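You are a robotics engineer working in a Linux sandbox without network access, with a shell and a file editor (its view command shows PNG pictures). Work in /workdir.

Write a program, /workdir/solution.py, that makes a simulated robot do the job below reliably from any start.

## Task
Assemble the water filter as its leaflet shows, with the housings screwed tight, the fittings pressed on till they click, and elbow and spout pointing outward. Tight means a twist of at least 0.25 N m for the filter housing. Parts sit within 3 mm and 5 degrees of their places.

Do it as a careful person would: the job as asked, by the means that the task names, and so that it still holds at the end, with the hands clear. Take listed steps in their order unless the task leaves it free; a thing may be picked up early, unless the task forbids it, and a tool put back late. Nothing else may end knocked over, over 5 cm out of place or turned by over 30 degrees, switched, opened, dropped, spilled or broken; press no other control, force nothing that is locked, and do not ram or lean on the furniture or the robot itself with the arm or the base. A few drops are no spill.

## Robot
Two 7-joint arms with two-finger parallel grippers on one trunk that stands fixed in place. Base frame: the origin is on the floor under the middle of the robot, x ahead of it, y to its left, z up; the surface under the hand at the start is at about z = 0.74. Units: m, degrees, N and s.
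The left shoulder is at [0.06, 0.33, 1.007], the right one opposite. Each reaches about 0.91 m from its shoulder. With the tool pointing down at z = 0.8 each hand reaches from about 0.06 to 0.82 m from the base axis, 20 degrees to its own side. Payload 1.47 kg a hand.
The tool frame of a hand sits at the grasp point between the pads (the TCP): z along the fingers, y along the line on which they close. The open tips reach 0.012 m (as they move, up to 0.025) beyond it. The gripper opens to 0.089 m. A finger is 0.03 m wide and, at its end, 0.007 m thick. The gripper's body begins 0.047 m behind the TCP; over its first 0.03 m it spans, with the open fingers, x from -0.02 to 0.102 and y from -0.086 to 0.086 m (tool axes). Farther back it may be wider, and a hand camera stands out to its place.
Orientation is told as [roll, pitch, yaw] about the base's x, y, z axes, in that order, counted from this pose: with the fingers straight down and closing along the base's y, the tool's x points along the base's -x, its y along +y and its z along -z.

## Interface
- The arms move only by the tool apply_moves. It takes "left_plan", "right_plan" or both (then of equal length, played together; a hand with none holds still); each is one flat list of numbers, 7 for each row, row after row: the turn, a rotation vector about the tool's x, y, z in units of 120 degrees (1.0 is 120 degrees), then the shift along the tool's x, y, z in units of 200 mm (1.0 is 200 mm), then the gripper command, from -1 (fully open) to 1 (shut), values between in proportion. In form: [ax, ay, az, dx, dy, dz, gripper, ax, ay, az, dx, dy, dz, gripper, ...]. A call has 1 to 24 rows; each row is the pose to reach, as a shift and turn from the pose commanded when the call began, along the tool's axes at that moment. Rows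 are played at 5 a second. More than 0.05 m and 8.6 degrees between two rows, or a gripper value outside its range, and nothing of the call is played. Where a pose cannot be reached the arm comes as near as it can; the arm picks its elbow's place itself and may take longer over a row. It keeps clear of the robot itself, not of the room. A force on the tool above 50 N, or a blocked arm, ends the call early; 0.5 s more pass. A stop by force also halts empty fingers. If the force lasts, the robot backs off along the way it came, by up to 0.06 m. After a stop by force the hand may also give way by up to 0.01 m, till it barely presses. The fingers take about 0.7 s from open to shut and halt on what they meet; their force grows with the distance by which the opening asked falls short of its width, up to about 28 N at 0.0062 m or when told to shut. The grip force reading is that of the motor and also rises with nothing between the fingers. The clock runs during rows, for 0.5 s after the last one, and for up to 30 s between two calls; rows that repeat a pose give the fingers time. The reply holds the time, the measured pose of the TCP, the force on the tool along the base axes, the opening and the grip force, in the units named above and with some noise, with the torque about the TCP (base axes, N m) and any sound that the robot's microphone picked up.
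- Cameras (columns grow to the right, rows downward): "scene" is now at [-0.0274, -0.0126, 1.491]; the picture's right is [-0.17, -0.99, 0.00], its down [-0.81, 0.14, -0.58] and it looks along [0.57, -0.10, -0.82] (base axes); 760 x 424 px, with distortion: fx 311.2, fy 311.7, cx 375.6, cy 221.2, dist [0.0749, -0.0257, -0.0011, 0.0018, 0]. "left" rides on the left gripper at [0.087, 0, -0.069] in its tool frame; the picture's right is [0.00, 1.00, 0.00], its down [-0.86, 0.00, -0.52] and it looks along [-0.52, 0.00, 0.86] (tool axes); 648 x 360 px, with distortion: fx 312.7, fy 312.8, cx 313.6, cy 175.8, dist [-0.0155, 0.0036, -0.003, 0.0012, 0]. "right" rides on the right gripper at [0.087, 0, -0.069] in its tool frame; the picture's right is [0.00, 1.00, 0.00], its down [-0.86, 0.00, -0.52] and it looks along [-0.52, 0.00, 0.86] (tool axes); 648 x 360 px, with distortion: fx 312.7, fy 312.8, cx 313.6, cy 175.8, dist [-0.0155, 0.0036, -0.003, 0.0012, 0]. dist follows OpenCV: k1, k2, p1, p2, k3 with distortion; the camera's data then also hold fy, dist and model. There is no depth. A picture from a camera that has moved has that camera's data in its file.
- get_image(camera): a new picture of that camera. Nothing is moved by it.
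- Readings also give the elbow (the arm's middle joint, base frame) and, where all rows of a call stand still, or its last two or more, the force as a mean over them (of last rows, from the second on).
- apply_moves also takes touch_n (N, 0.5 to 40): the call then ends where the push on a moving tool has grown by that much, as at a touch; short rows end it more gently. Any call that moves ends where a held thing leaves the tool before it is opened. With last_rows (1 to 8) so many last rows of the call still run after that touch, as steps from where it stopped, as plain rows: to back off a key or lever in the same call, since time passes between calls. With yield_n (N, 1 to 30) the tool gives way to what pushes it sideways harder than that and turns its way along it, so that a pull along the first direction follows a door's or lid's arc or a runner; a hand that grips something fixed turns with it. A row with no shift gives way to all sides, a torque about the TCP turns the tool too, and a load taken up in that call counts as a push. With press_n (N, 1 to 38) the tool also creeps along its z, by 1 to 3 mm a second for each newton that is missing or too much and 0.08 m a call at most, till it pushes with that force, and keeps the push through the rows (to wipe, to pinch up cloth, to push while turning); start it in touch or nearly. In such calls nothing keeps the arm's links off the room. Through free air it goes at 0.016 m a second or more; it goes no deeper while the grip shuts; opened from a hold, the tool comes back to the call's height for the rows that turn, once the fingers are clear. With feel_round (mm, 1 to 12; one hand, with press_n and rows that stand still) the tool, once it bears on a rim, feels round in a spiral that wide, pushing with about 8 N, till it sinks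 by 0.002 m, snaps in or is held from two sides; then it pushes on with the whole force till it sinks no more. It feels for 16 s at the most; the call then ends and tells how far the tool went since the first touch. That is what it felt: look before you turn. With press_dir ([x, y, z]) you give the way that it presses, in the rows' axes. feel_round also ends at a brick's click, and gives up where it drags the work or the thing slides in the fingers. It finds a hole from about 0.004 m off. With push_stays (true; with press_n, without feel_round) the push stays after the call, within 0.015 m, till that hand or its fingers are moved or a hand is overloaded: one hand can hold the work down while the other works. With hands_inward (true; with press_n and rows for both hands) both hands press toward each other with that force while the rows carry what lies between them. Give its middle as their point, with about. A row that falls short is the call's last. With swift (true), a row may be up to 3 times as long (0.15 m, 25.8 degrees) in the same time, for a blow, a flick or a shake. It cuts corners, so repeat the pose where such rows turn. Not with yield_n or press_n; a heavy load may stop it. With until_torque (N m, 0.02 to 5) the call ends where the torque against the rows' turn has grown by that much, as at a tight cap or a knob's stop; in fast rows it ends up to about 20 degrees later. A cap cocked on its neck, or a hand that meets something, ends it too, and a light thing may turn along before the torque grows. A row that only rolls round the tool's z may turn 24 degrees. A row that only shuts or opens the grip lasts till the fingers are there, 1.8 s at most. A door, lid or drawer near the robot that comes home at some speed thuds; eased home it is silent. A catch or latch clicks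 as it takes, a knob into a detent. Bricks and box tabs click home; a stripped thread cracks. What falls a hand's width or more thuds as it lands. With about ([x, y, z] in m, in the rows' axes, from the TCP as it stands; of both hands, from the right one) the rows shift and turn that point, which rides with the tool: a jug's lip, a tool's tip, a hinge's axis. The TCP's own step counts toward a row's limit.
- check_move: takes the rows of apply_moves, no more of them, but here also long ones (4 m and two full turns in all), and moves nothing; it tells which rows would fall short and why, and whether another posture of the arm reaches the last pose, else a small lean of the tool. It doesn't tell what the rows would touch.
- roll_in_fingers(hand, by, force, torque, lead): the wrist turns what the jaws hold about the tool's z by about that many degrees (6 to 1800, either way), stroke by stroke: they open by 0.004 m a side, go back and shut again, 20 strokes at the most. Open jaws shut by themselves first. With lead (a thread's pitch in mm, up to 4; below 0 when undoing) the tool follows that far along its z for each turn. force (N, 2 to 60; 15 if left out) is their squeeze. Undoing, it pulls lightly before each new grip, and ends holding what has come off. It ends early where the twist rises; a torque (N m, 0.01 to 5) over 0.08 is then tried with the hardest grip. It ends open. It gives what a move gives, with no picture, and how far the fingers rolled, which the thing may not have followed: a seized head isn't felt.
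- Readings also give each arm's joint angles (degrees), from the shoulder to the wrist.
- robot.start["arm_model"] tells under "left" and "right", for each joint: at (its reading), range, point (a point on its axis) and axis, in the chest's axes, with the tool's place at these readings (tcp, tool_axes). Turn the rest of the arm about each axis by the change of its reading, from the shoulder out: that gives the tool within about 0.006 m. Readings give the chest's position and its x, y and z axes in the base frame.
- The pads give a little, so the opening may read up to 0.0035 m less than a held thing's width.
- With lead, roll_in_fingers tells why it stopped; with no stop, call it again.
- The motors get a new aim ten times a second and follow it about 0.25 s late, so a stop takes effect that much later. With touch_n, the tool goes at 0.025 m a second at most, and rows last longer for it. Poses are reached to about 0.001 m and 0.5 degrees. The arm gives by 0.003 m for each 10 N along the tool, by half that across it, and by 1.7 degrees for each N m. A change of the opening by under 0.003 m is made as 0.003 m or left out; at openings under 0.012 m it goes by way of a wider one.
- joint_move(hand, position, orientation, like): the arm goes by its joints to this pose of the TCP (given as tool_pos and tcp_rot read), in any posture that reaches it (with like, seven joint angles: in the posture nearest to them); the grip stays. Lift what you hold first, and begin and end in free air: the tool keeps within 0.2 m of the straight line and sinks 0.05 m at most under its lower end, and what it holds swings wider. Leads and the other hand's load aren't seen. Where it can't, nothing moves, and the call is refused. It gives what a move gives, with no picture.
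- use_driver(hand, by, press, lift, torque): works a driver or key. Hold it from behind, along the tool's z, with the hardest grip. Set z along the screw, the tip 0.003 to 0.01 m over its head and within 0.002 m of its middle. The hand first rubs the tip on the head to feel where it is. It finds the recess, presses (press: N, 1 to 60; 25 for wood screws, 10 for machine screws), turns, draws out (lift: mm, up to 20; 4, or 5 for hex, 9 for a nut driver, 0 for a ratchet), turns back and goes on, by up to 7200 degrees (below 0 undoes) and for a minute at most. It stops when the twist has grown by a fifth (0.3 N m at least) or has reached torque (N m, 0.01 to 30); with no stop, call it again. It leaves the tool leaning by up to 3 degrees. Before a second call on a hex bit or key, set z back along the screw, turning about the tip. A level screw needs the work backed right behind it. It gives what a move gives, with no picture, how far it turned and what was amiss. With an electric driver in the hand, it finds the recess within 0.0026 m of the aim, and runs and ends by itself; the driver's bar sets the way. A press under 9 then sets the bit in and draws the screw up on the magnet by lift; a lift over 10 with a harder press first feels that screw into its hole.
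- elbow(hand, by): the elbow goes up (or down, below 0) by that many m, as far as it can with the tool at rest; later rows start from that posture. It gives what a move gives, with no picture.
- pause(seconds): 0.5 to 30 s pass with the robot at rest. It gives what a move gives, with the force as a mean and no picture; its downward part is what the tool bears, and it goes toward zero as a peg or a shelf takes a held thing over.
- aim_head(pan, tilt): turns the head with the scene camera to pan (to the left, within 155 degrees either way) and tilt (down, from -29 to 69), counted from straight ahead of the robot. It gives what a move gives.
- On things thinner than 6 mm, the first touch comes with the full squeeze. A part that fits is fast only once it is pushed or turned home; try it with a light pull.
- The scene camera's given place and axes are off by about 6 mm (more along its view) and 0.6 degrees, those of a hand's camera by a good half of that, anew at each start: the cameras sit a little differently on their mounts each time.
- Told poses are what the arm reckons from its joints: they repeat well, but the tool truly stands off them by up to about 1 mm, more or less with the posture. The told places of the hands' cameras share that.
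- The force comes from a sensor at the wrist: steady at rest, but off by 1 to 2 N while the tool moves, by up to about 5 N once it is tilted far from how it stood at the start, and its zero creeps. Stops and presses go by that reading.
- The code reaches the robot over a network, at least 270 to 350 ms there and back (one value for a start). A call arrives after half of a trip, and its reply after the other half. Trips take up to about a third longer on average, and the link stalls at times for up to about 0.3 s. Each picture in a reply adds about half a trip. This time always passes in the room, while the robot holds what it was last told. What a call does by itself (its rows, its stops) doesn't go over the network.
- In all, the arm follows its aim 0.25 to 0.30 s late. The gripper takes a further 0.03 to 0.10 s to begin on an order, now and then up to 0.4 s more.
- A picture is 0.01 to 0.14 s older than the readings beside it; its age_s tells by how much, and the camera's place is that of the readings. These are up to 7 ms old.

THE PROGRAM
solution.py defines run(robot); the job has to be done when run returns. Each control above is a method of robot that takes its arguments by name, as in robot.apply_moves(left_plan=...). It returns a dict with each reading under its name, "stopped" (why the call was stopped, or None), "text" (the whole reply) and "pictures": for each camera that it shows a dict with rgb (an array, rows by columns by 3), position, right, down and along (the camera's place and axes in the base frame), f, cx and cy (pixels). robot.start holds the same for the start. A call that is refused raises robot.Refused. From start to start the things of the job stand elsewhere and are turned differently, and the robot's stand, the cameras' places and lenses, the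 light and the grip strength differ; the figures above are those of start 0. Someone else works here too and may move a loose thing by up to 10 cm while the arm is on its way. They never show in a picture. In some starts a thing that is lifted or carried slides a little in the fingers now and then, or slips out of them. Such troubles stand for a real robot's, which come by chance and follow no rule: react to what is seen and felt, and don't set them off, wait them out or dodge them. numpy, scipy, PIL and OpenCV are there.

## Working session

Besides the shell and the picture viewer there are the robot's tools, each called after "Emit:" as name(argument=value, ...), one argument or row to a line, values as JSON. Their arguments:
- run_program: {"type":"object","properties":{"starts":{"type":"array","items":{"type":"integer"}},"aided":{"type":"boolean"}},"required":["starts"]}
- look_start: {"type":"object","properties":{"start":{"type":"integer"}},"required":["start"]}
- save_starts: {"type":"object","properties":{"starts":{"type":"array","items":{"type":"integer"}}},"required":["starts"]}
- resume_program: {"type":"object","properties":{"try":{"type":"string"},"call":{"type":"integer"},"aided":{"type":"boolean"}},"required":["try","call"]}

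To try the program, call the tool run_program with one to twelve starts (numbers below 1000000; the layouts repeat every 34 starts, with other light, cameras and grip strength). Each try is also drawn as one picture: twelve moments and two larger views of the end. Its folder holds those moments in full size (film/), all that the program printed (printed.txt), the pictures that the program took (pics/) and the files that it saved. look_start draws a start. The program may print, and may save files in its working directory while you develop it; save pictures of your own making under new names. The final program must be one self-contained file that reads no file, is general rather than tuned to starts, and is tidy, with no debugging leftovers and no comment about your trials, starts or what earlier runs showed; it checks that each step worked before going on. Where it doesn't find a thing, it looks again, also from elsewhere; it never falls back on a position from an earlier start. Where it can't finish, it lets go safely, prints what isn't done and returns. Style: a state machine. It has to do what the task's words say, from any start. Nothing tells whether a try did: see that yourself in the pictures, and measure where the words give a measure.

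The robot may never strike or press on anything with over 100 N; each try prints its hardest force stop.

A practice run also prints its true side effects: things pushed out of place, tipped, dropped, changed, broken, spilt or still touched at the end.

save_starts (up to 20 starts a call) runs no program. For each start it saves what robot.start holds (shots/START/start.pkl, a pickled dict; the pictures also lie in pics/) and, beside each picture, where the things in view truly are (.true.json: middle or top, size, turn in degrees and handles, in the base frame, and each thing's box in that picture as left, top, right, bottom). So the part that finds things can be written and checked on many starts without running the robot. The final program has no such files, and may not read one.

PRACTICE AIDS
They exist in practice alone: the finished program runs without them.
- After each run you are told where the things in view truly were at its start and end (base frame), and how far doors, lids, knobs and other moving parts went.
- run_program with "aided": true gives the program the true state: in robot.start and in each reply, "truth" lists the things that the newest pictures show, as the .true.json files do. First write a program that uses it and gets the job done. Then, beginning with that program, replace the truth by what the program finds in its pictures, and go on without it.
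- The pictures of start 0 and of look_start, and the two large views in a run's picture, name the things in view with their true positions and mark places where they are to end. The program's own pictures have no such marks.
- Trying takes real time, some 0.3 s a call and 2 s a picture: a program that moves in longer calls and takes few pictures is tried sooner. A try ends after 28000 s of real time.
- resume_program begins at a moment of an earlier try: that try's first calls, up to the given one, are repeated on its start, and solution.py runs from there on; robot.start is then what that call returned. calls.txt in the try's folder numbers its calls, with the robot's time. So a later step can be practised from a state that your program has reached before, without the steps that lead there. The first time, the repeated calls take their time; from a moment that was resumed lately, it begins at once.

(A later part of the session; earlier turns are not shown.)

```bash
cd /workdir && ls && wc -l src/* && cat dev/build.sh && cat dev/wrap.py
```

```text
dev
pics
runs
shots
solution.py
src
start0
view
    18 src/00_head.py
   102 src/10_geometry.py
   188 src/20_shapes.py
   154 src/30_kinematics.py
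   188 src/40_camera.py
   402 src/50_sight.py
   182 src/55_scene.py
   114 src/60_grasps.py
   250 src/65_planner.py
   170 src/68_tasks.py
   110 src/70_arm.py
   519 src/80_job.py
  2397 total
#!/bin/bash
# build.sh [final | extra files...]
cd /workdir
if [ "$1" = final ]; then cat src/[0-9]*.py > solution.py; else cat src/[0-9]*.py dev/wrap.py "$@" > solution.py; fi
python -c "compile(open('solution.py').read(),'solution.py','exec')" && wc -l solution.py


# ======== development wrapper (not part of the final program) ========
import pickle, time, io, os, sys, traceback, base64, zlib
np.set_printoptions(precision=1, suppress=True, linewidth=200)
DEV = dict(calls=0, t=0.0, log=[], snaps=[], pics=0, truth=None, notes=[])
class Spy:
    def __init__(s, robot): s.r = robot; s.start = robot.start; s.Refused = robot.Refused; s.note('start', {}, robot.start)
    def note(s, n, kw, r):
        DEV['t'] = r.get('time_s', DEV['t'])
        if r.get('truth') is not None and n == 'get_image': DEV['truth'] = r['truth']
        q = dict(r)
        if q.get('pictures'): q['pictures'] = {k: dict(p, rgb=cv2.imencode('.png', np.ascontiguousarray(p['rgb']), [cv2.IMWRITE_PNG_COMPRESSION, 1])[1]) for k, p in q['pictures'].items() if k != 'scene'}
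        DEV['log'].append((n, kw, q))
        extra = [l[:150] for l in r.get('text', '').split('\n') if n not in ('get_image', 'start') and not l.startswith(('left_', 'right_', 'chest', 'head', 'time', 'left joints', 'right joints', 'stops so', 'truth', 'hardest'))]
        if extra: print('     !', DEV['calls'], n, {k: v for k, v in kw.items() if 'plan' not in k and k not in ('like', 'position', 'orientation', 'press_dir')}, [e.split('; the commanded')[0] for e in extra])
    def __getattr__(s, n):
        f = getattr(s.r, n)
        def g(**kw):
            try: r = f(**kw)
            except s.Refused as e:
                DEV['log'].append((n, kw, str(e))); print('     ! REFUSED', n, e); raise
            DEV['calls'] += 1; s.note(n, kw, r); return r
        return g
class _P(pickle.Pickler):
    def persistent_id(s, o):
        if isinstance(o, Spy): return ('robot',)
        if isinstance(o, View): return ('view', o.number, o.side, o.opening, o.camera)
        if isinstance(o, Step): return ('step', STEPS.index(o))
        if isinstance(o, Body): return None
        if isinstance(o, np.ndarray) and o.size > 200:
            for k, v in SKINS.items():
                if o is v: return ('skin', k)
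            if o.shape == (360, 648): return ('none',)
        if isinstance(o, list):
            for k, v in SHAPES.items():
                if o is v: return ('shape', k)
        if isinstance(o, type) and o.__module__ == Job.__module__ and o.__name__ in globals(): return ('class', o.__name__)
def snap(job):
    b = io.BytesIO(); _P(b, 2).dump(job); return b.getvalue()
def unsnap(data, robot, log=None):
    class U(pickle.Unpickler):
        def persistent_load(s, p):
            if p[0] == 'robot': return robot
            if p[0] == 'view': return ('VIEW',) + tuple(p[1:])
            if p[0] == 'step': return STEPS[p[1]]
            if p[0] == 'skin': return SKINS[p[1]]
            if p[0] == 'shape': return SHAPES[p[1]]
            if p[0] == 'class': return globals()[p[1]]
    job = U(io.BytesIO(data)).load()
    pics = job.lenses
    for arm in job.arms: arm.camera.maps = Camera(dict(pics[arm.side], rgb=np.zeros((360, 648, 3), np.uint8))).maps
    views, job.views = job.views, []
    if log is not None:
        for _, number, side, opening, camera in views:
            p = dict(log[number][2]['pictures'][side]); p['rgb'] = cv2.imdecode(p['rgb'], 1)
            v = View(camera, p, opening); v.number, v.side = number, side
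            if camera.wood is not None: v.weigh_colours()
            job.views.append(v)
    return job
def _patch(owner, name):
    def deco(w):
        old = getattr(owner, name) if owner else globals()[name]
        @functools.wraps(old)
        def new(*a, **k): return w(old, *a, **k)
        setattr(owner, name, new) if owner else globals().__setitem__(name, new)
    return deco
@_patch(Arm, 'look')
def _(old, arm):
    v = old(arm); v.number, v.side = len(DEV['log']) - 1, arm.side; return v
def _state(name):
    @_patch(Job, name)
    def _(old, job):
        DEV['snaps'].append((name, DEV['calls'], len(DEV['log']), snap(job))); t = time.process_time()
        a, k = job.arm, job.task
        if name in ('reach', 'carry') and (name == 'reach' or k.plan.pick is None):
            print('== %s %s %s cost %.1f lean %s/%.0f w%.0f at %s tilt %.0f' % (k.arm.side, k.body.kind, 'step %d' % STEPS.index(k.step) if k.step else 'ASIDE %s tilt %.0f' % (k.goal[:3, 3], tilt(k.goal)), k.plan.cost,
                  '%.0f' % (180 - tilt(k.plan.pick.tool)) if k.plan.pick else '-', 180 - tilt(k.plan.place.tool), k.plan.grasp.width, k.body.centre, tilt(k.body.pose)))
        extra = ''
        if name == 'decide' and job.scene.all_of('base') and job.open_steps() and job.open_steps()[0].stage > globals().get('LAST_STAGE', 9): return job.finish
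        if name == 'withdraw': extra = 'turned %.0f' % job.screwing.turned; DEV['notes'].append('T%.0f/%.2f' % (job.screwing.turned, a.torque[2]))
        if name in ('tamp', 'lay_down', 'give_up'): DEV['notes'].append(name)
        if name in ('press', 'release'): extra = 'height %.1f F %s' % (job.height(), a.force - job.idle_force)
        if name in ('carry', 'release'): extra += ' w %.1f' % a.width
        if name in ('hunt', 'give_up'): extra = 'missing %s' % job.scene.missing()
        print('%6.0f s call %d snap %d %s %s' % (DEV['t'], DEV['calls'], len(DEV['snaps']) - 1, name, extra))
        try: return old(job)
        finally:
            if time.process_time() - t > 6: print('     cpu %.0f s' % (time.process_time() - t))
for _n in 'survey hunt decide replan reach grasp carry align hook insert press release tamp check straddle stroke tighten withdraw recover lay_down give_up finish'.split(): _state(_n)
LAST = {}
@_patch(None, 'fit_edges')
def _(old, body, *a, **k):
    before, c = body.pose, body.centre; s = old(body, *a, **k); LAST.setdefault('all', []).append(s); LAST.update(support=s, before=before, after=body.pose, shift=body.centre - c); return s
@_patch(None, 'sighting')
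def _(old, *a, **k):
    o = old(*a, **k); LAST['match'] = o.match; return o
def _true(body):
    names = {'base': 'base', 'knob': 'knob', 'gauge': 'gauge'}
    c = [t for t in DEV['truth'] or [] if body.kind in t['name'] and 'centre' in t and not (body.kind != 'plug' and 'plug' in t['name'])]
    if not c: return ''
    t = min(c, key=lambda t: norm(1000 * np.array(t['centre']) - body.centre))
    return 'truth-est %s tilt %s/%.0f' % (1000 * np.array(t['centre']) - body.centre, t['tilt'], tilt(body.pose))
@_patch(Scene, 'confirm')
def _(old, scene, body, view, freedom):
    r = old(scene, body, view, freedom)
    print('     confirm', body.kind, r, 'sup %.2f match %.2f' % (LAST['support'], LAST['match']), LAST['shift'], rotation_vector(LAST['after'] @ inverse(LAST['before'])), _true(body)); return r
@_patch(Scene, 'sight_base')
def _(old, scene, view, seat, *but):
    LAST['support'] = None; r = old(scene, view, seat, *but)
    if LAST['support'] is None: print('     base not in view'); return r
    print('     base sup %.2f' % LAST['support'], ((LAST['after'] - LAST['before']) @ seat)[:3, 3], np.round(rotation_vector(LAST['after'] @ inverse(LAST['before'])), 2).tolist(), _true(scene.base)); return r
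@_patch(Scene, 'sight_held')
def _(old, scene, view, tool, in_hand):
    LAST['all'] = []; r = old(scene, view, tool, in_hand); m = scene.held.middle
    print('     held sup', np.round(LAST['all'], 2).tolist(), 'SLID' if r[1] else '', *(['NONE'] if r[0] is None else [point_of(r[0], m) - point_of(in_hand, m), rotation_vector(r[0] @ inverse(in_hand)), _true(scene.held.at(tool @ r[0]))]), 'log', view.number); return r
@_patch(Scene, 'find')
def _(old, scene, kind, views):
    r = old(scene, kind, views)
    if not r or DEV['snaps'][-1][0] != 'survey': print('     find', kind, r, scene.bodies[-1].centre if r else scene.hints[kind], _true(scene.bodies[-1]) if r else '')
    return r
@_patch(Arm, 'follow')
def _(old, arm, poses, **o):
    p = arm.pose; r = old(arm, poses, **o)
    if 'until_torque' in o or 'press_n' in o or DEV['snaps'][-1][0] == 'tighten': print('     %s' % {k: v for k, v in o.items() if k != 'press_dir'}, 'turned %.0f' % (90 - heading(arm.pose @ inverse(p) @ turn(Z, 90))), 'moved', arm.pose[:3, 3] - p[:3, 3], 'F', arm.force, 'Tz %.2f' % arm.torque[2], 'w %.1f' % arm.width)
    return r
@_patch(Planner, 'route')
def _(old, planner, goal, spheres, room, loaded):
    r = old(planner, goal, spheres, room, loaded)
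    if r is None or len(r) > 1: print('     route room', room, None if r is None else len(r))
    return r
SEATS = {'sealing ring': [(x, 32, 778) for x in (-87, 0, 87)], 'sediment cartridge': [(-87, 32, 826)], 'carbon cartridge': [(0, 32, 826)], 'resin cartridge': [(87, 32, 826)],
         'cartridge plug': [(x, 32, 879) for x in (-87, 0, 87)], 'filter housing': [(x, 32, 843) for x in (-87, 0, 87)], 'pressure gauge': [(-40, -50, 793)], 'flow knob': [(35, -50, 788)], 'inlet elbow': [(-117, -50, 792)]}
def verdict(truth):
    base = [t for t in truth or [] if t['name'] == 'filter base']
    if not base: return 'no truth'
    B = shift(*(1000 * np.array(base[0]['centre'][:2])), 0) @ turn(Z, base[0]['yaw']); out = []
    for name, seats in SEATS.items():
        P = [(point_of(inverse(B), 1000 * np.array(t['centre'])), t) for t in truth if t['name'] == name]
        for s in seats:
            d, t = min(((norm(p - s), t) for p, t in P), key=lambda x: x[0], default=(999, None))
            if d > 2.6 or min(t['tilt'], 180 - t['tilt']) > 3: out.append('%s %.0f' % (name.split()[0 if 'cartridge' in name[4:] else 1], d))
            elif 'elbow' in name: out.append('(elbow yaw %.0f)' % wrapped(t['yaw'] - base[0]['yaw'] - 180))
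    return ' '.join(out)
def run(robot):
    t0 = time.time(); spy = Spy(robot); real_out, sys.stdout = sys.stdout, open('trace.txt', 'w', buffering=1); end = ''
    try:
        if 'RESUME' in globals():
            name, data = RESUME; job = unsnap(zlib.decompress(base64.b64decode(data)), spy); DEV['calls'] = RESUME_CALL
            for arm in job.arms:
                if arm.side + '_tcp_rot' in robot.start: arm.read(robot.start)
        else:
            name, job = 'survey', Job(spy)
            job.lenses = {k: {a: b for a, b in p.items() if a != 'rgb'} for k, p in robot.start['pictures'].items()}
            for v, a in zip(job.views, job.arms): v.number, v.side = 0, a.side
        if 'TWEAK' in globals(): TWEAK(job)
        job.run(getattr(job, name))
        if robot.start.get('truth') is not None and 'LAST_STAGE' not in globals():
            end = verdict(robot.get_image(camera='scene').get('truth'))
    except Exception: traceback.print_exc(file=sys.stdout); end = 'CRASH ' + traceback.format_exc()[-300:]
    finally:
        print('VERDICT', end, DEV['notes']); sys.stdout.close(); sys.stdout = real_out; lines = open('trace.txt').read().split('\n')
        pickle.dump(DEV, open('dev.pkl', 'wb'))
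        print('%d mishaps;' % sum(l.startswith('While') for l in lines), [l[:40] for l in lines if l.startswith(('Not done', 'The filter'))], end, 'real %.0f s, sim %.0f s' % (time.time() - t0, DEV['t']))
```

```bash
cd /workdir && cat src/00_head.py src/10_geometry.py src/20_shapes.py src/30_kinematics.py
```

```text
"""Assembles the water filter shown on the leaflet.

The program is a state machine (see `Job`).  It builds a model of the table from the hand
cameras, plans every pick and placement against that model, and checks each step by touch,
sound or sight before it goes on.  Lengths are in millimetres and angles in degrees; they are
converted only where the robot is called.
"""
import copy
import functools
import heapq
import itertools
from collections import Counter, defaultdict, namedtuple
from dataclasses import dataclass

import cv2
import numpy as np
from scipy import ndimage
from scipy.spatial.transform import Rotation


# --------------------------------------------------------------------------------------------
# Geometry: poses are 4 x 4 matrices, and most helpers also take stacks of them
# --------------------------------------------------------------------------------------------

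X, Y, Z = np.eye(3)


def frame(rotation=np.eye(3), origin=(0, 0, 0)):
    rotation, origin = np.asarray(rotation, float), np.asarray(origin, float)
    pose = np.zeros(np.broadcast_shapes(rotation.shape[:-2], origin.shape[:-1]) + (4, 4))
    pose[..., :3, :3], pose[..., :3, 3], pose[..., 3, 3] = rotation, origin, 1
    return pose


def shift(x=0, y=0, z=0):
    return frame(origin=np.stack(np.broadcast_arrays(x, y, z), -1))


def spin(vector):
    """The pose that turns about the origin by a rotation vector."""
    vector = np.asarray(vector, float)
    matrix = Rotation.from_rotvec(vector.reshape(-1, 3), degrees=True).as_matrix()
    return frame(matrix.reshape(vector.shape[:-1] + (3, 3)))


def turn(axis, angle):
    return spin(np.multiply.outer(angle, axis))


def inverse(pose):
    return np.linalg.inv(pose)


def moved(pose, points):
    return np.asarray(points, float) @ np.swapaxes(pose[..., :3, :3], -1, -2) + pose[..., None, :3, 3]


def point_of(pose, point):
    return pose[..., :3, :3] @ np.asarray(point, float) + pose[..., :3, 3]


def raised(pose, height):
    return shift(z=height) @ pose


def norm(vectors):
    return np.linalg.norm(vectors, axis=-1)


def unit(vectors):
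    return vectors / np.maximum(norm(vectors), 1e-9)[..., None]


def angle_between(a, b):
    return np.degrees(np.arccos(np.clip(np.sum(unit(a) * unit(b), -1), -1, 1)))


def rotation_vector(pose):
    vector = Rotation.from_matrix(pose[..., :3, :3].reshape(-1, 3, 3)).as_rotvec(degrees=True)
    return vector.reshape(pose.shape[:-2] + (3,))


def swing(a, b):
    """The smallest rotation that takes direction a to direction b."""
    axis = np.cross(a, b)
    if norm(axis) < 1e-9:
        axis = np.cross(a, X if abs(a[0]) < 0.9 else Y)
    return turn(unit(axis), angle_between(a, b))


def turned_about(pose, rotation, pivot):
    return frame(origin=pivot) @ rotation @ frame(origin=-np.asarray(pivot)) @ pose


def blend(start, end, shares):
    """Poses on the straight way from one pose to another."""
    step = inverse(start) @ end
    return start @ frame(spin(np.outer(shares, rotation_vector(step)))[:, :3, :3],
                         np.outer(shares, step[:3, 3]))


def heading(pose):
    return np.degrees(np.arctan2(pose[..., 1, 0], pose[..., 0, 0]))


def tilt(pose):
    return angle_between(pose[..., :3, 2], Z)


def wrapped(angle):
    return (angle + 180) % 360 - 180


def grid(*axes):
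    return np.stack(np.meshgrid(*axes, indexing="ij"), -1).reshape(-1, len(axes)).astype(float)


def circle(count):
    angles = np.arange(count) * 2 * np.pi / count
    return np.stack([np.cos(angles), np.sin(angles), 0 * angles], 1)


# --------------------------------------------------------------------------------------------
# Shapes of the things on the table, each built of rods and slabs
# --------------------------------------------------------------------------------------------

TABLE = 740.0
Solid = namedtuple("Solid", "pose half is_round bore colour")


def rod(radius, bottom, top, colour, pose=np.eye(4), bore=0.0):
    return Solid(pose @ shift(z=(bottom + top) / 2), np.array([radius, radius, (top - bottom) / 2]), True, bore, colour)


def slab(length, width, bottom, top, colour, pose=np.eye(4)):
    return Solid(pose @ shift(z=(bottom + top) / 2), np.array([length, width, top - bottom]) / 2, False, 0.0, colour)


def gap_to(solid, pose, points):
    """Signed distances of points from a solid that belongs to a body at this pose."""
    place = pose @ solid.pose
    local = np.abs((points - place[:3, 3]) @ place[:3, :3])
    if solid.is_round:
        radial = np.hypot(local[..., 0], local[..., 1])
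        sides = [np.maximum(radial - solid.half[0], solid.bore - radial) if solid.bore else radial - solid.half[0],
                 local[..., 2] - solid.half[2]]
    else:
        sides = [local[..., i] - solid.half[i] for i in range(3)]
    return np.sqrt(sum(np.maximum(side, 0) ** 2 for side in sides)) + np.minimum(np.maximum.reduce(sides), 0)


def ray_entry(solid, pose, origin, directions):
    """How far along each direction a ray from the origin enters the solid; infinite on a miss."""
    place = pose @ solid.pose
    start, way = (origin - place[:3, 3]) @ place[:3, :3], directions @ place[:3, :3] + 1e-12
    ends = (np.array([-solid.half, solid.half]) - start)[:, None] / way
    enter, leave = ends.min(0), ends.max(0)
    if not solid.is_round:
        enter, leave = enter.max(1), leave.min(1)
        return np.where((enter < leave) & (leave > 0), enter, np.inf)
    square = np.sum(way[:, :2] ** 2, 1)
    nearest = -(way[:, :2] @ start[:2]) / square
    miss = start[:2] @ start[:2] / square - nearest ** 2
    outer, inner = (np.sqrt(np.maximum(r ** 2 / square - miss, 0)) for r in (solid.half[0], solid.bore))
    enter, leave = np.maximum(enter[:, 2], nearest - outer), np.minimum(leave[:, 2], nearest + outer)
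    enter = np.where(np.abs(enter - nearest) < inner, nearest + inner, enter)
    return np.where((enter < leave) & (leave > 0), enter, np.inf)


def skin(solid, spacing):
    """Points on the surface of a solid, in the frame of its body."""
    def steps(half):
        return np.linspace(-half, half, int(np.ceil(2 * half / spacing)) + 1)

    if solid.is_round:
        radius, height = solid.half[0], solid.half[2]
        rings = [(radius, z) for z in steps(height)]
        rings += [(r, z) for r in np.arange(radius - spacing, solid.bore, -spacing) for z in (-height, height)]
        points = np.vstack([circle(max(6, int(2 * np.pi * r / spacing))) * r + z * Z for r, z in rings])
    else:
        points = grid(*map(steps, solid.half))
        points = points[np.isclose(np.abs(points), solid.half).any(1)]
    return moved(solid.pose, points)


def hull(solid):
    """Points that span a solid, in the frame of its body."""
    if solid.is_round:
        return moved(solid.pose, np.vstack([circle(24) + Z, circle(24) - Z]) * solid.half)
    return moved(solid.pose, grid(*[np.linspace(-half, half, 2 + int(half / 25)) for half in solid.half]))


def outline(solid, eye, spacing):
    """Points and directions of the edges that a solid may show to an eye, in its body's frame."""
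    def steps(half):
        count = max(1, min(40, int(2 * half / spacing)))
        return ((np.arange(count) + 0.5) / count * 2 - 1) * half

    eye, pieces = point_of(inverse(solid.pose), eye), []
    if solid.is_round:
        radius, height = solid.half[0], solid.half[2]
        if height > 1:
            aside = np.degrees(np.arccos(min(1, radius / max(norm(eye[:2]), 1e-6))))
            for angle in np.degrees(np.arctan2(eye[1], eye[0])) + np.array([-aside, aside]):
                pieces.append((moved(turn(Z, angle), grid([radius], [0], steps(height))), Z))
        for r, z in itertools.product({radius, solid.bore} - {0}, (-height, height)):
            ring = circle(int(np.clip(2 * np.pi * r / spacing, 6, 60)))
            pieces.append((ring * r + z * Z, np.cross(Z, ring)))
    else:
        for axis in range(3):
            spans = [steps(half) if i == axis else (-half, half) for i, half in enumerate(solid.half)]
            pieces.append((grid(*spans), np.eye(3)[axis]))
    points = np.vstack([points for points, _ in pieces])
    ways = np.vstack([np.broadcast_to(way, points.shape) for points, way in pieces])
    return moved(solid.pose, points), ways @ solid.pose[:3, :3].T


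BASE_TOP = 36.0
COLLARS = [(-87, 32), (0, 32), (87, 32)]
STUDS = {"elbow": (-105, -50), "gauge": (-40, -50), "knob": (35, -50), "spout": (105, -50)}
STUD_HEIGHT = 14.0
SPOUT_HOLDER = shift(-10, -74, 8)
SPOUT_BEND = [rod(6, -6, 6, "chrome", shift(35, 0, 135) @ turn(Y, angle) @ shift(-35)) for angle in range(9, 180, 18)]

SHAPES = {
    "ring": [rod(28.4, 0, 5.4, "red", bore=23.7)],
    "sediment": [rod(18.8, 0, 100, "white")],
    "carbon": [rod(18.8, 0, 100, "black")],
    "resin": [rod(18.8, 0, 100, "orange")],
    "plug": [rod(17.7, 12, 16.2, "green"), rod(4.7, 0, 12, "green"), rod(7.6, 16.2, 30, "green")],
    "housing": [rod(26, 0, 95, "glass"), rod(28, 95, 116, "blue"), rod(26, 116, 124, "glass")],
    "gauge": [rod(17, 34, 34.3, "white"), rod(17, 21, 34, "chrome"), rod(8, 0, 21, "chrome")],
    "knob": [rod(13.7, 0, 24, "blue"), rod(4.5, -0.15, 0.05, "black")],
    "elbow": [rod(10, 0, 32, "grey"), rod(7.5, 6, 34, "grey", shift(z=23) @ turn(Y, 90))],
    "spout": [rod(6, 30, 135, "chrome"), rod(10, 0, 30, "chrome"), *SPOUT_BEND, rod(6, 123, 135, "chrome", shift(70))],
    "base": [slab(279, 149, 0, BASE_TOP, "white"),
             *[rod(22.4, BASE_TOP, BASE_TOP + 19.3, "white", shift(*at), bore=20) for at in COLLARS],
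             *[rod(17, BASE_TOP, BASE_TOP + 0.1, colour, shift(*at)) for colour, at in zip(("black", "orange"), COLLARS[1:])],
             *[rod(5, BASE_TOP, BASE_TOP + 26, "white", shift(*at)) for at in COLLARS],
             *[rod(radius, BASE_TOP, BASE_TOP + STUD_HEIGHT, "chrome", shift(*at))
               for radius, at in zip((4.5, 3.5, 4, 5), STUDS.values())]],
    "ring board": [slab(269, 239, 0, 8, "teal"), slab(32, 180, 8, 22, "teal", shift(-4.5)),
                   *[slab(7, 60, 8, 16, "teal", shift(x, y)) for x in (-104, -76) for y in (-87, 0, 87)]],
    "spout board": [slab(269, 239, 0, 8, "teal"), rod(13, 0, 26, "teal", SPOUT_HOLDER, bore=10),
                    *[rod(4, 8, 20, "teal", shift(-95, y)) for y in (-70, 0, 70)]],
    "leaflet": [slab(3, 430, 0, 318, "paper", turn(Y, 31.5))],
}
FURNISHINGS = ("leaflet", "base", "ring board", "spout board")
FLAT, FREE = np.array([1.0, 1, 0, 0, 0, 1]), np.ones(6)


def whole_skin(solids):
    return np.vstack([skin(solid, 6 if max(solid.half) < 100 else 25) for solid in solids])


SKINS = {kind: whole_skin(solids) for kind, solids in SHAPES.items()}


class Body:
    """A thing in the robot's model of the table.  `freedom` tells along and about which axes
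    its pose may be uncertain."""

    def __init__(self, kind, pose, solids=None, freedom=FREE):
        self.kind, self.pose = kind, pose
        self.freedom = FLAT if kind in FURNISHINGS else freedom
        self.solids = solids or SHAPES[kind]
        self.skin = whole_skin(self.solids) if solids else SKINS[kind]
        self.middle, self.half = (self.skin.max(0) + self.skin.min(0)) / 2, np.ptp(self.skin, axis=0) / 2
        self.reach = norm(self.skin - self.middle).max()

    def at(self, pose, freedom=None):
        """A copy of the body at another pose."""
        other = copy.copy(self)
        other.pose, other.freedom = pose, self.freedom if freedom is None else freedom
        return other

    @property
    def centre(self):
        return point_of(self.pose, self.middle)

    @property
    def bottom(self):
        return moved(self.pose, self.skin)[:, 2].min()

    def faces(self, end):
        """Which points of the skin look along the body's axis, or against it."""
        return self.gap(moved(self.pose, self.skin + end * Z)) > 0.3

    def gap(self, points):
        return np.min([gap_to(solid, self.pose, points) for solid in self.solids], 0)

    def ball_gaps(self, balls, far):
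        """The gap to each of an array of balls; those that are surely far off count as `far`."""
        boxed = np.abs((balls[..., :3] - self.centre) @ self.pose[:3, :3]) - self.half
        near = (boxed < (balls[..., 3:] + far)).all(-1)
        gaps = np.full(near.shape, float(far))
        gaps[near] = np.minimum(self.gap(balls[near][:, :3]) - balls[near][:, 3], far)
        return gaps

    def hides(self, eye, points):
        """Which of the points the body hides from an eye."""
        rays, hidden = unit(points - eye), np.zeros(len(points), bool)
        near = norm(np.cross(rays, self.centre - eye)) < self.reach + 3
        if near.any():
            entry = np.min([ray_entry(solid._replace(half=solid.half - 0.1, bore=solid.bore and solid.bore + 0.1),
                                      self.pose, eye, rays[near]) for solid in self.solids], 0)
            hidden[near] = entry < norm(points[near] - eye) - 0.3
        return hidden


# --------------------------------------------------------------------------------------------
# The robot's own shape and joints
# --------------------------------------------------------------------------------------------

FULL_OPENING = 89.0
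TOOL_DOWN = frame(np.diag([-1.0, 1.0, -1.0]))
CAMERA_IN_TOOL = shift(86.7, 0, -69.6) @ turn(Y, -31.13) @ turn(Z, 90)


def tip_depth(opening):
    """How far the finger tips stand beyond the TCP: the fingers swing on links."""
    return np.sqrt(55 ** 2 - (opening / 2 - 9) ** 2) - 29.2


def balls(points, radius):
    points = np.atleast_2d(np.asarray(points, float))
    return np.c_[points, np.full(len(points), float(radius))]


def finger_balls(opening):
    """The pads of both fingers as rows of (x, y, z, radius) in the tool frame."""
    inner, tip = opening / 2, tip_depth(opening)
    across = np.linspace(-14, 14, 5)
    finger = np.vstack([balls(grid(across, [inner + 1, inner + 6], tip - np.array([1, 8, 15])), 1),
                        balls(grid(across[::2] * 0.75, [inner + 5], tip - np.array([23, 31, 39])), 5)])
    return np.vstack([finger, finger * (1, -1, 1, 1)])


def palm_balls(opening):
    """The rest of the hand, with a margin: finger links, body, camera and wrist."""
    inner, tip = opening / 2, tip_depth(opening)
    links = np.vstack([balls(grid([-6, 6], [inner + 9], [tip - 48]), 9),
                       balls([(0, inner + 16, tip - 58), (0, inner + 25, tip - 68),
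                              (0, inner + 32, tip - 80), (0, inner / 2 + 38, -88)], 10)])
    return np.vstack([links, links * (1, -1, 1, 1),
                      balls(grid([-12, 0, 12], np.linspace(-42, 42, 7), [-57]), 10),
                      balls(grid([0], [-27, 0, 27], [-80]), 25),
                      balls(grid([0], [-18, 18], [-108]), 32),
                      balls(grid([0], [-8, 8], [-140]), 38),
                      balls(grid([0], [0], [-170, -200, -230]), 40),
                      balls(grid([-46], [-8, 8], [-94, -108]), 14),
                      balls(grid([93], [-10, 10], [-82]), 20),
                      balls([(70, 0, -100), (48, 0, -114)], 16)]) + (0, 0, 0, 3)


@functools.cache
def hand_balls(opening):
    return np.vstack([finger_balls(opening), palm_balls(opening)])


def finger_body(tool, opening):
    """The fingers as they stand in their own camera's way, drawn a little too large."""
    tip = tip_depth(opening)
    return Body("fingers", tool, [slab(33, thick, tip - back, tip - front, "black", shift(y=side * (opening + thick) / 2))
                                  for thick, back, front in ((9, 17, -1.5), (12, 38, 15), (21, 75, 37)) for side in (-1, 1)])


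def placed_balls(poses, local):
    """Balls given in a frame, for each of a stack of poses of that frame."""
    centres = moved(poses, local[..., :3])
    return np.concatenate([centres, np.broadcast_to(local[..., 3:], centres.shape[:-1] + (1,))], -1)


class Chain:
    """Forward and inverse kinematics of one arm, with the elbow kept over the shoulder."""

    SOLVED = [0, 1, 3, 4, 5, 6]

    def __init__(self, start, side):
        model = start["arm_model"][side]
        chest = frame(np.transpose(start["chest axes"]), 1000 * np.array(start["chest position"]))
        self.zero = np.array(model["at"], float)
        self.limits = np.array(model["range"], float)
        self.points = moved(chest, 1000 * np.array(model["point"]))
        self.axes = unit(np.array(model["axis"]) @ chest[:3, :3].T)
        self.tool = chest @ frame(Rotation.from_matrix(np.transpose(model["tool_axes"])).as_matrix(),
                                  1000 * np.array(model["tcp"]))
        self.shoulder = self.points[0]

    def forward(self, joints):
        """Tool poses, joint points and joint axes for a stack of joint angles."""
        change = np.radians(np.atleast_2d(joints) - self.zero)
        rotation, origin = np.tile(np.eye(3), (len(change), 1, 1)), np.zeros((len(change), 3))
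        points, axes = [], []
        for point, axis, angle in zip(self.points, self.axes, change.T[:, :, None, None]):
            cross = np.cross(np.eye(3), axis)
            points.append(rotation @ point + origin)
            axes.append(rotation @ axis)
            rotation = rotation @ (np.eye(3) + np.sin(angle) * cross + (1 - np.cos(angle)) * (cross @ cross))
            origin = points[-1] - rotation @ point
        return frame(rotation, origin) @ self.tool, np.stack(points, 1), np.stack(axes, 1)

    def descend(self, goals, joints, rounds=14):
        """Damped least squares from the given joint angles; also returns the miss in mm."""
        joints = np.array(np.broadcast_to(joints, (len(goals), 7)), float)
        for _ in range(rounds + 1):
            tools, points, axes = self.forward(joints)
            miss = np.c_[goals[:, :3, 3] - tools[:, :3, 3],
                         200 * np.radians(rotation_vector(goals @ inverse(tools)))]
            slope = np.concatenate([np.cross(axes, tools[:, None, :3, 3] - points), 200 * axes], 2)
            slope = slope[:, self.SOLVED]
            step = np.linalg.solve(slope @ slope.swapaxes(1, 2) + 60 * np.eye(6), slope @ miss[..., None])[..., 0]
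            step[:, :5] *= np.minimum(1, 0.5 / np.abs(step[:, :5]).max(1, initial=1e-9))[:, None]
            joints[:, self.SOLVED] += np.degrees(step)
            joints[:, 3] = np.clip(joints[:, 3], 28, 180)
        return joints, norm(miss)

    def strain(self, joints, miss=0.0):
        """How awkward a posture is; infinite where it should not be used."""
        bend, roll, wrist, twist = joints[..., 3], *np.abs(np.moveaxis(joints[..., 4:], -1, 0))
        excess = [(62 - bend) / 10, (bend - 150) / 10, (roll - 90) / 20, (35 - wrist) / 10,
                  (twist - 145) / 12, (joints[..., 5] - 125) / 15]
        usable = ((joints > self.limits[:, 0] + 6) & (joints < self.limits[:, 1] - 6)).all(-1)
        usable &= (miss < 1) & (bend > 40) & (wrist > 12) & (roll < 140) & (np.abs(joints[..., 0]) < 110)
        return np.where(usable, np.sum(np.maximum(excess, 0) ** 2, 0), np.inf)

    def solve(self, goals):
        """The easiest posture for each of a stack of tool poses, and its strain."""
        best, strain = np.zeros((len(goals), 7)), np.full(len(goals), np.inf)
        wrist = goals[:, :3, 3] - 247 * goals[:, :3, 2] - self.shoulder
        for bend in (70, -40):
            todo = np.flatnonzero((strain > 1) & (norm(wrist) < 730) & ((bend > 0) | (goals[:, 2, 2] > -0.93)))
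            if len(todo) == 0:
                continue
            seed = np.tile([0.0, 10, 0, 110, 0, bend, 0], (len(todo), 1))
            seed[:, 0] = np.degrees(np.arctan2(wrist[todo, 1], wrist[todo, 0])) * np.sign(self.axes[0, 2])
            tools, _, axes = self.forward(seed)
            seed[:, 6] = heading(inverse(tools) @ goals[todo]) * np.sum(axes[:, 6] * tools[:, :3, 2], 1)
            joints, miss = self.descend(goals[todo], seed)
            joints = wrapped(joints)
            found = self.strain(joints, miss)
            better = found < strain[todo]
            best[todo[better]], strain[todo[better]] = joints[better], found[better]
        return best, strain

    def bulk(self, joints):
        """Upper arm, forearm, wrist and hand as large balls, for a stack of postures."""
        tools, points, axes = self.forward(joints)
        shoulder, elbow, wrist = points[:, 0], points[:, 3], points[:, 5]
        bend = wrist + axes[:, 4] * np.sum((elbow - wrist) * axes[:, 4], 1)[:, None] * 0.7
        flange = point_of(tools, (0, 0, -247))
        runs = [(shoulder, elbow, 4, 68), (elbow, bend, 3, 62), (bend, wrist, 5, 50), (wrist, flange, 2, 52),
                (flange, point_of(tools, (30, 0, -20)), 3, 95)]
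        return np.stack([np.c_[a + (b - a) * share, np.full(len(a), radius)]
                         for a, b, count, radius in runs for share in np.linspace(0, 1, count + 1)[1:]], 1)


def looking_at(target, distance, azimuth, lean):
    """The tool pose whose camera looks at a point, leaning from the vertical toward an azimuth."""
    tool = turn(Z, azimuth) @ turn(Y, 31.13 - np.asarray(lean)) @ TOOL_DOWN
    camera = tool @ CAMERA_IN_TOOL
    return frame(origin=np.asarray(target) - point_of(camera, (0, 0, distance))) @ tool
```

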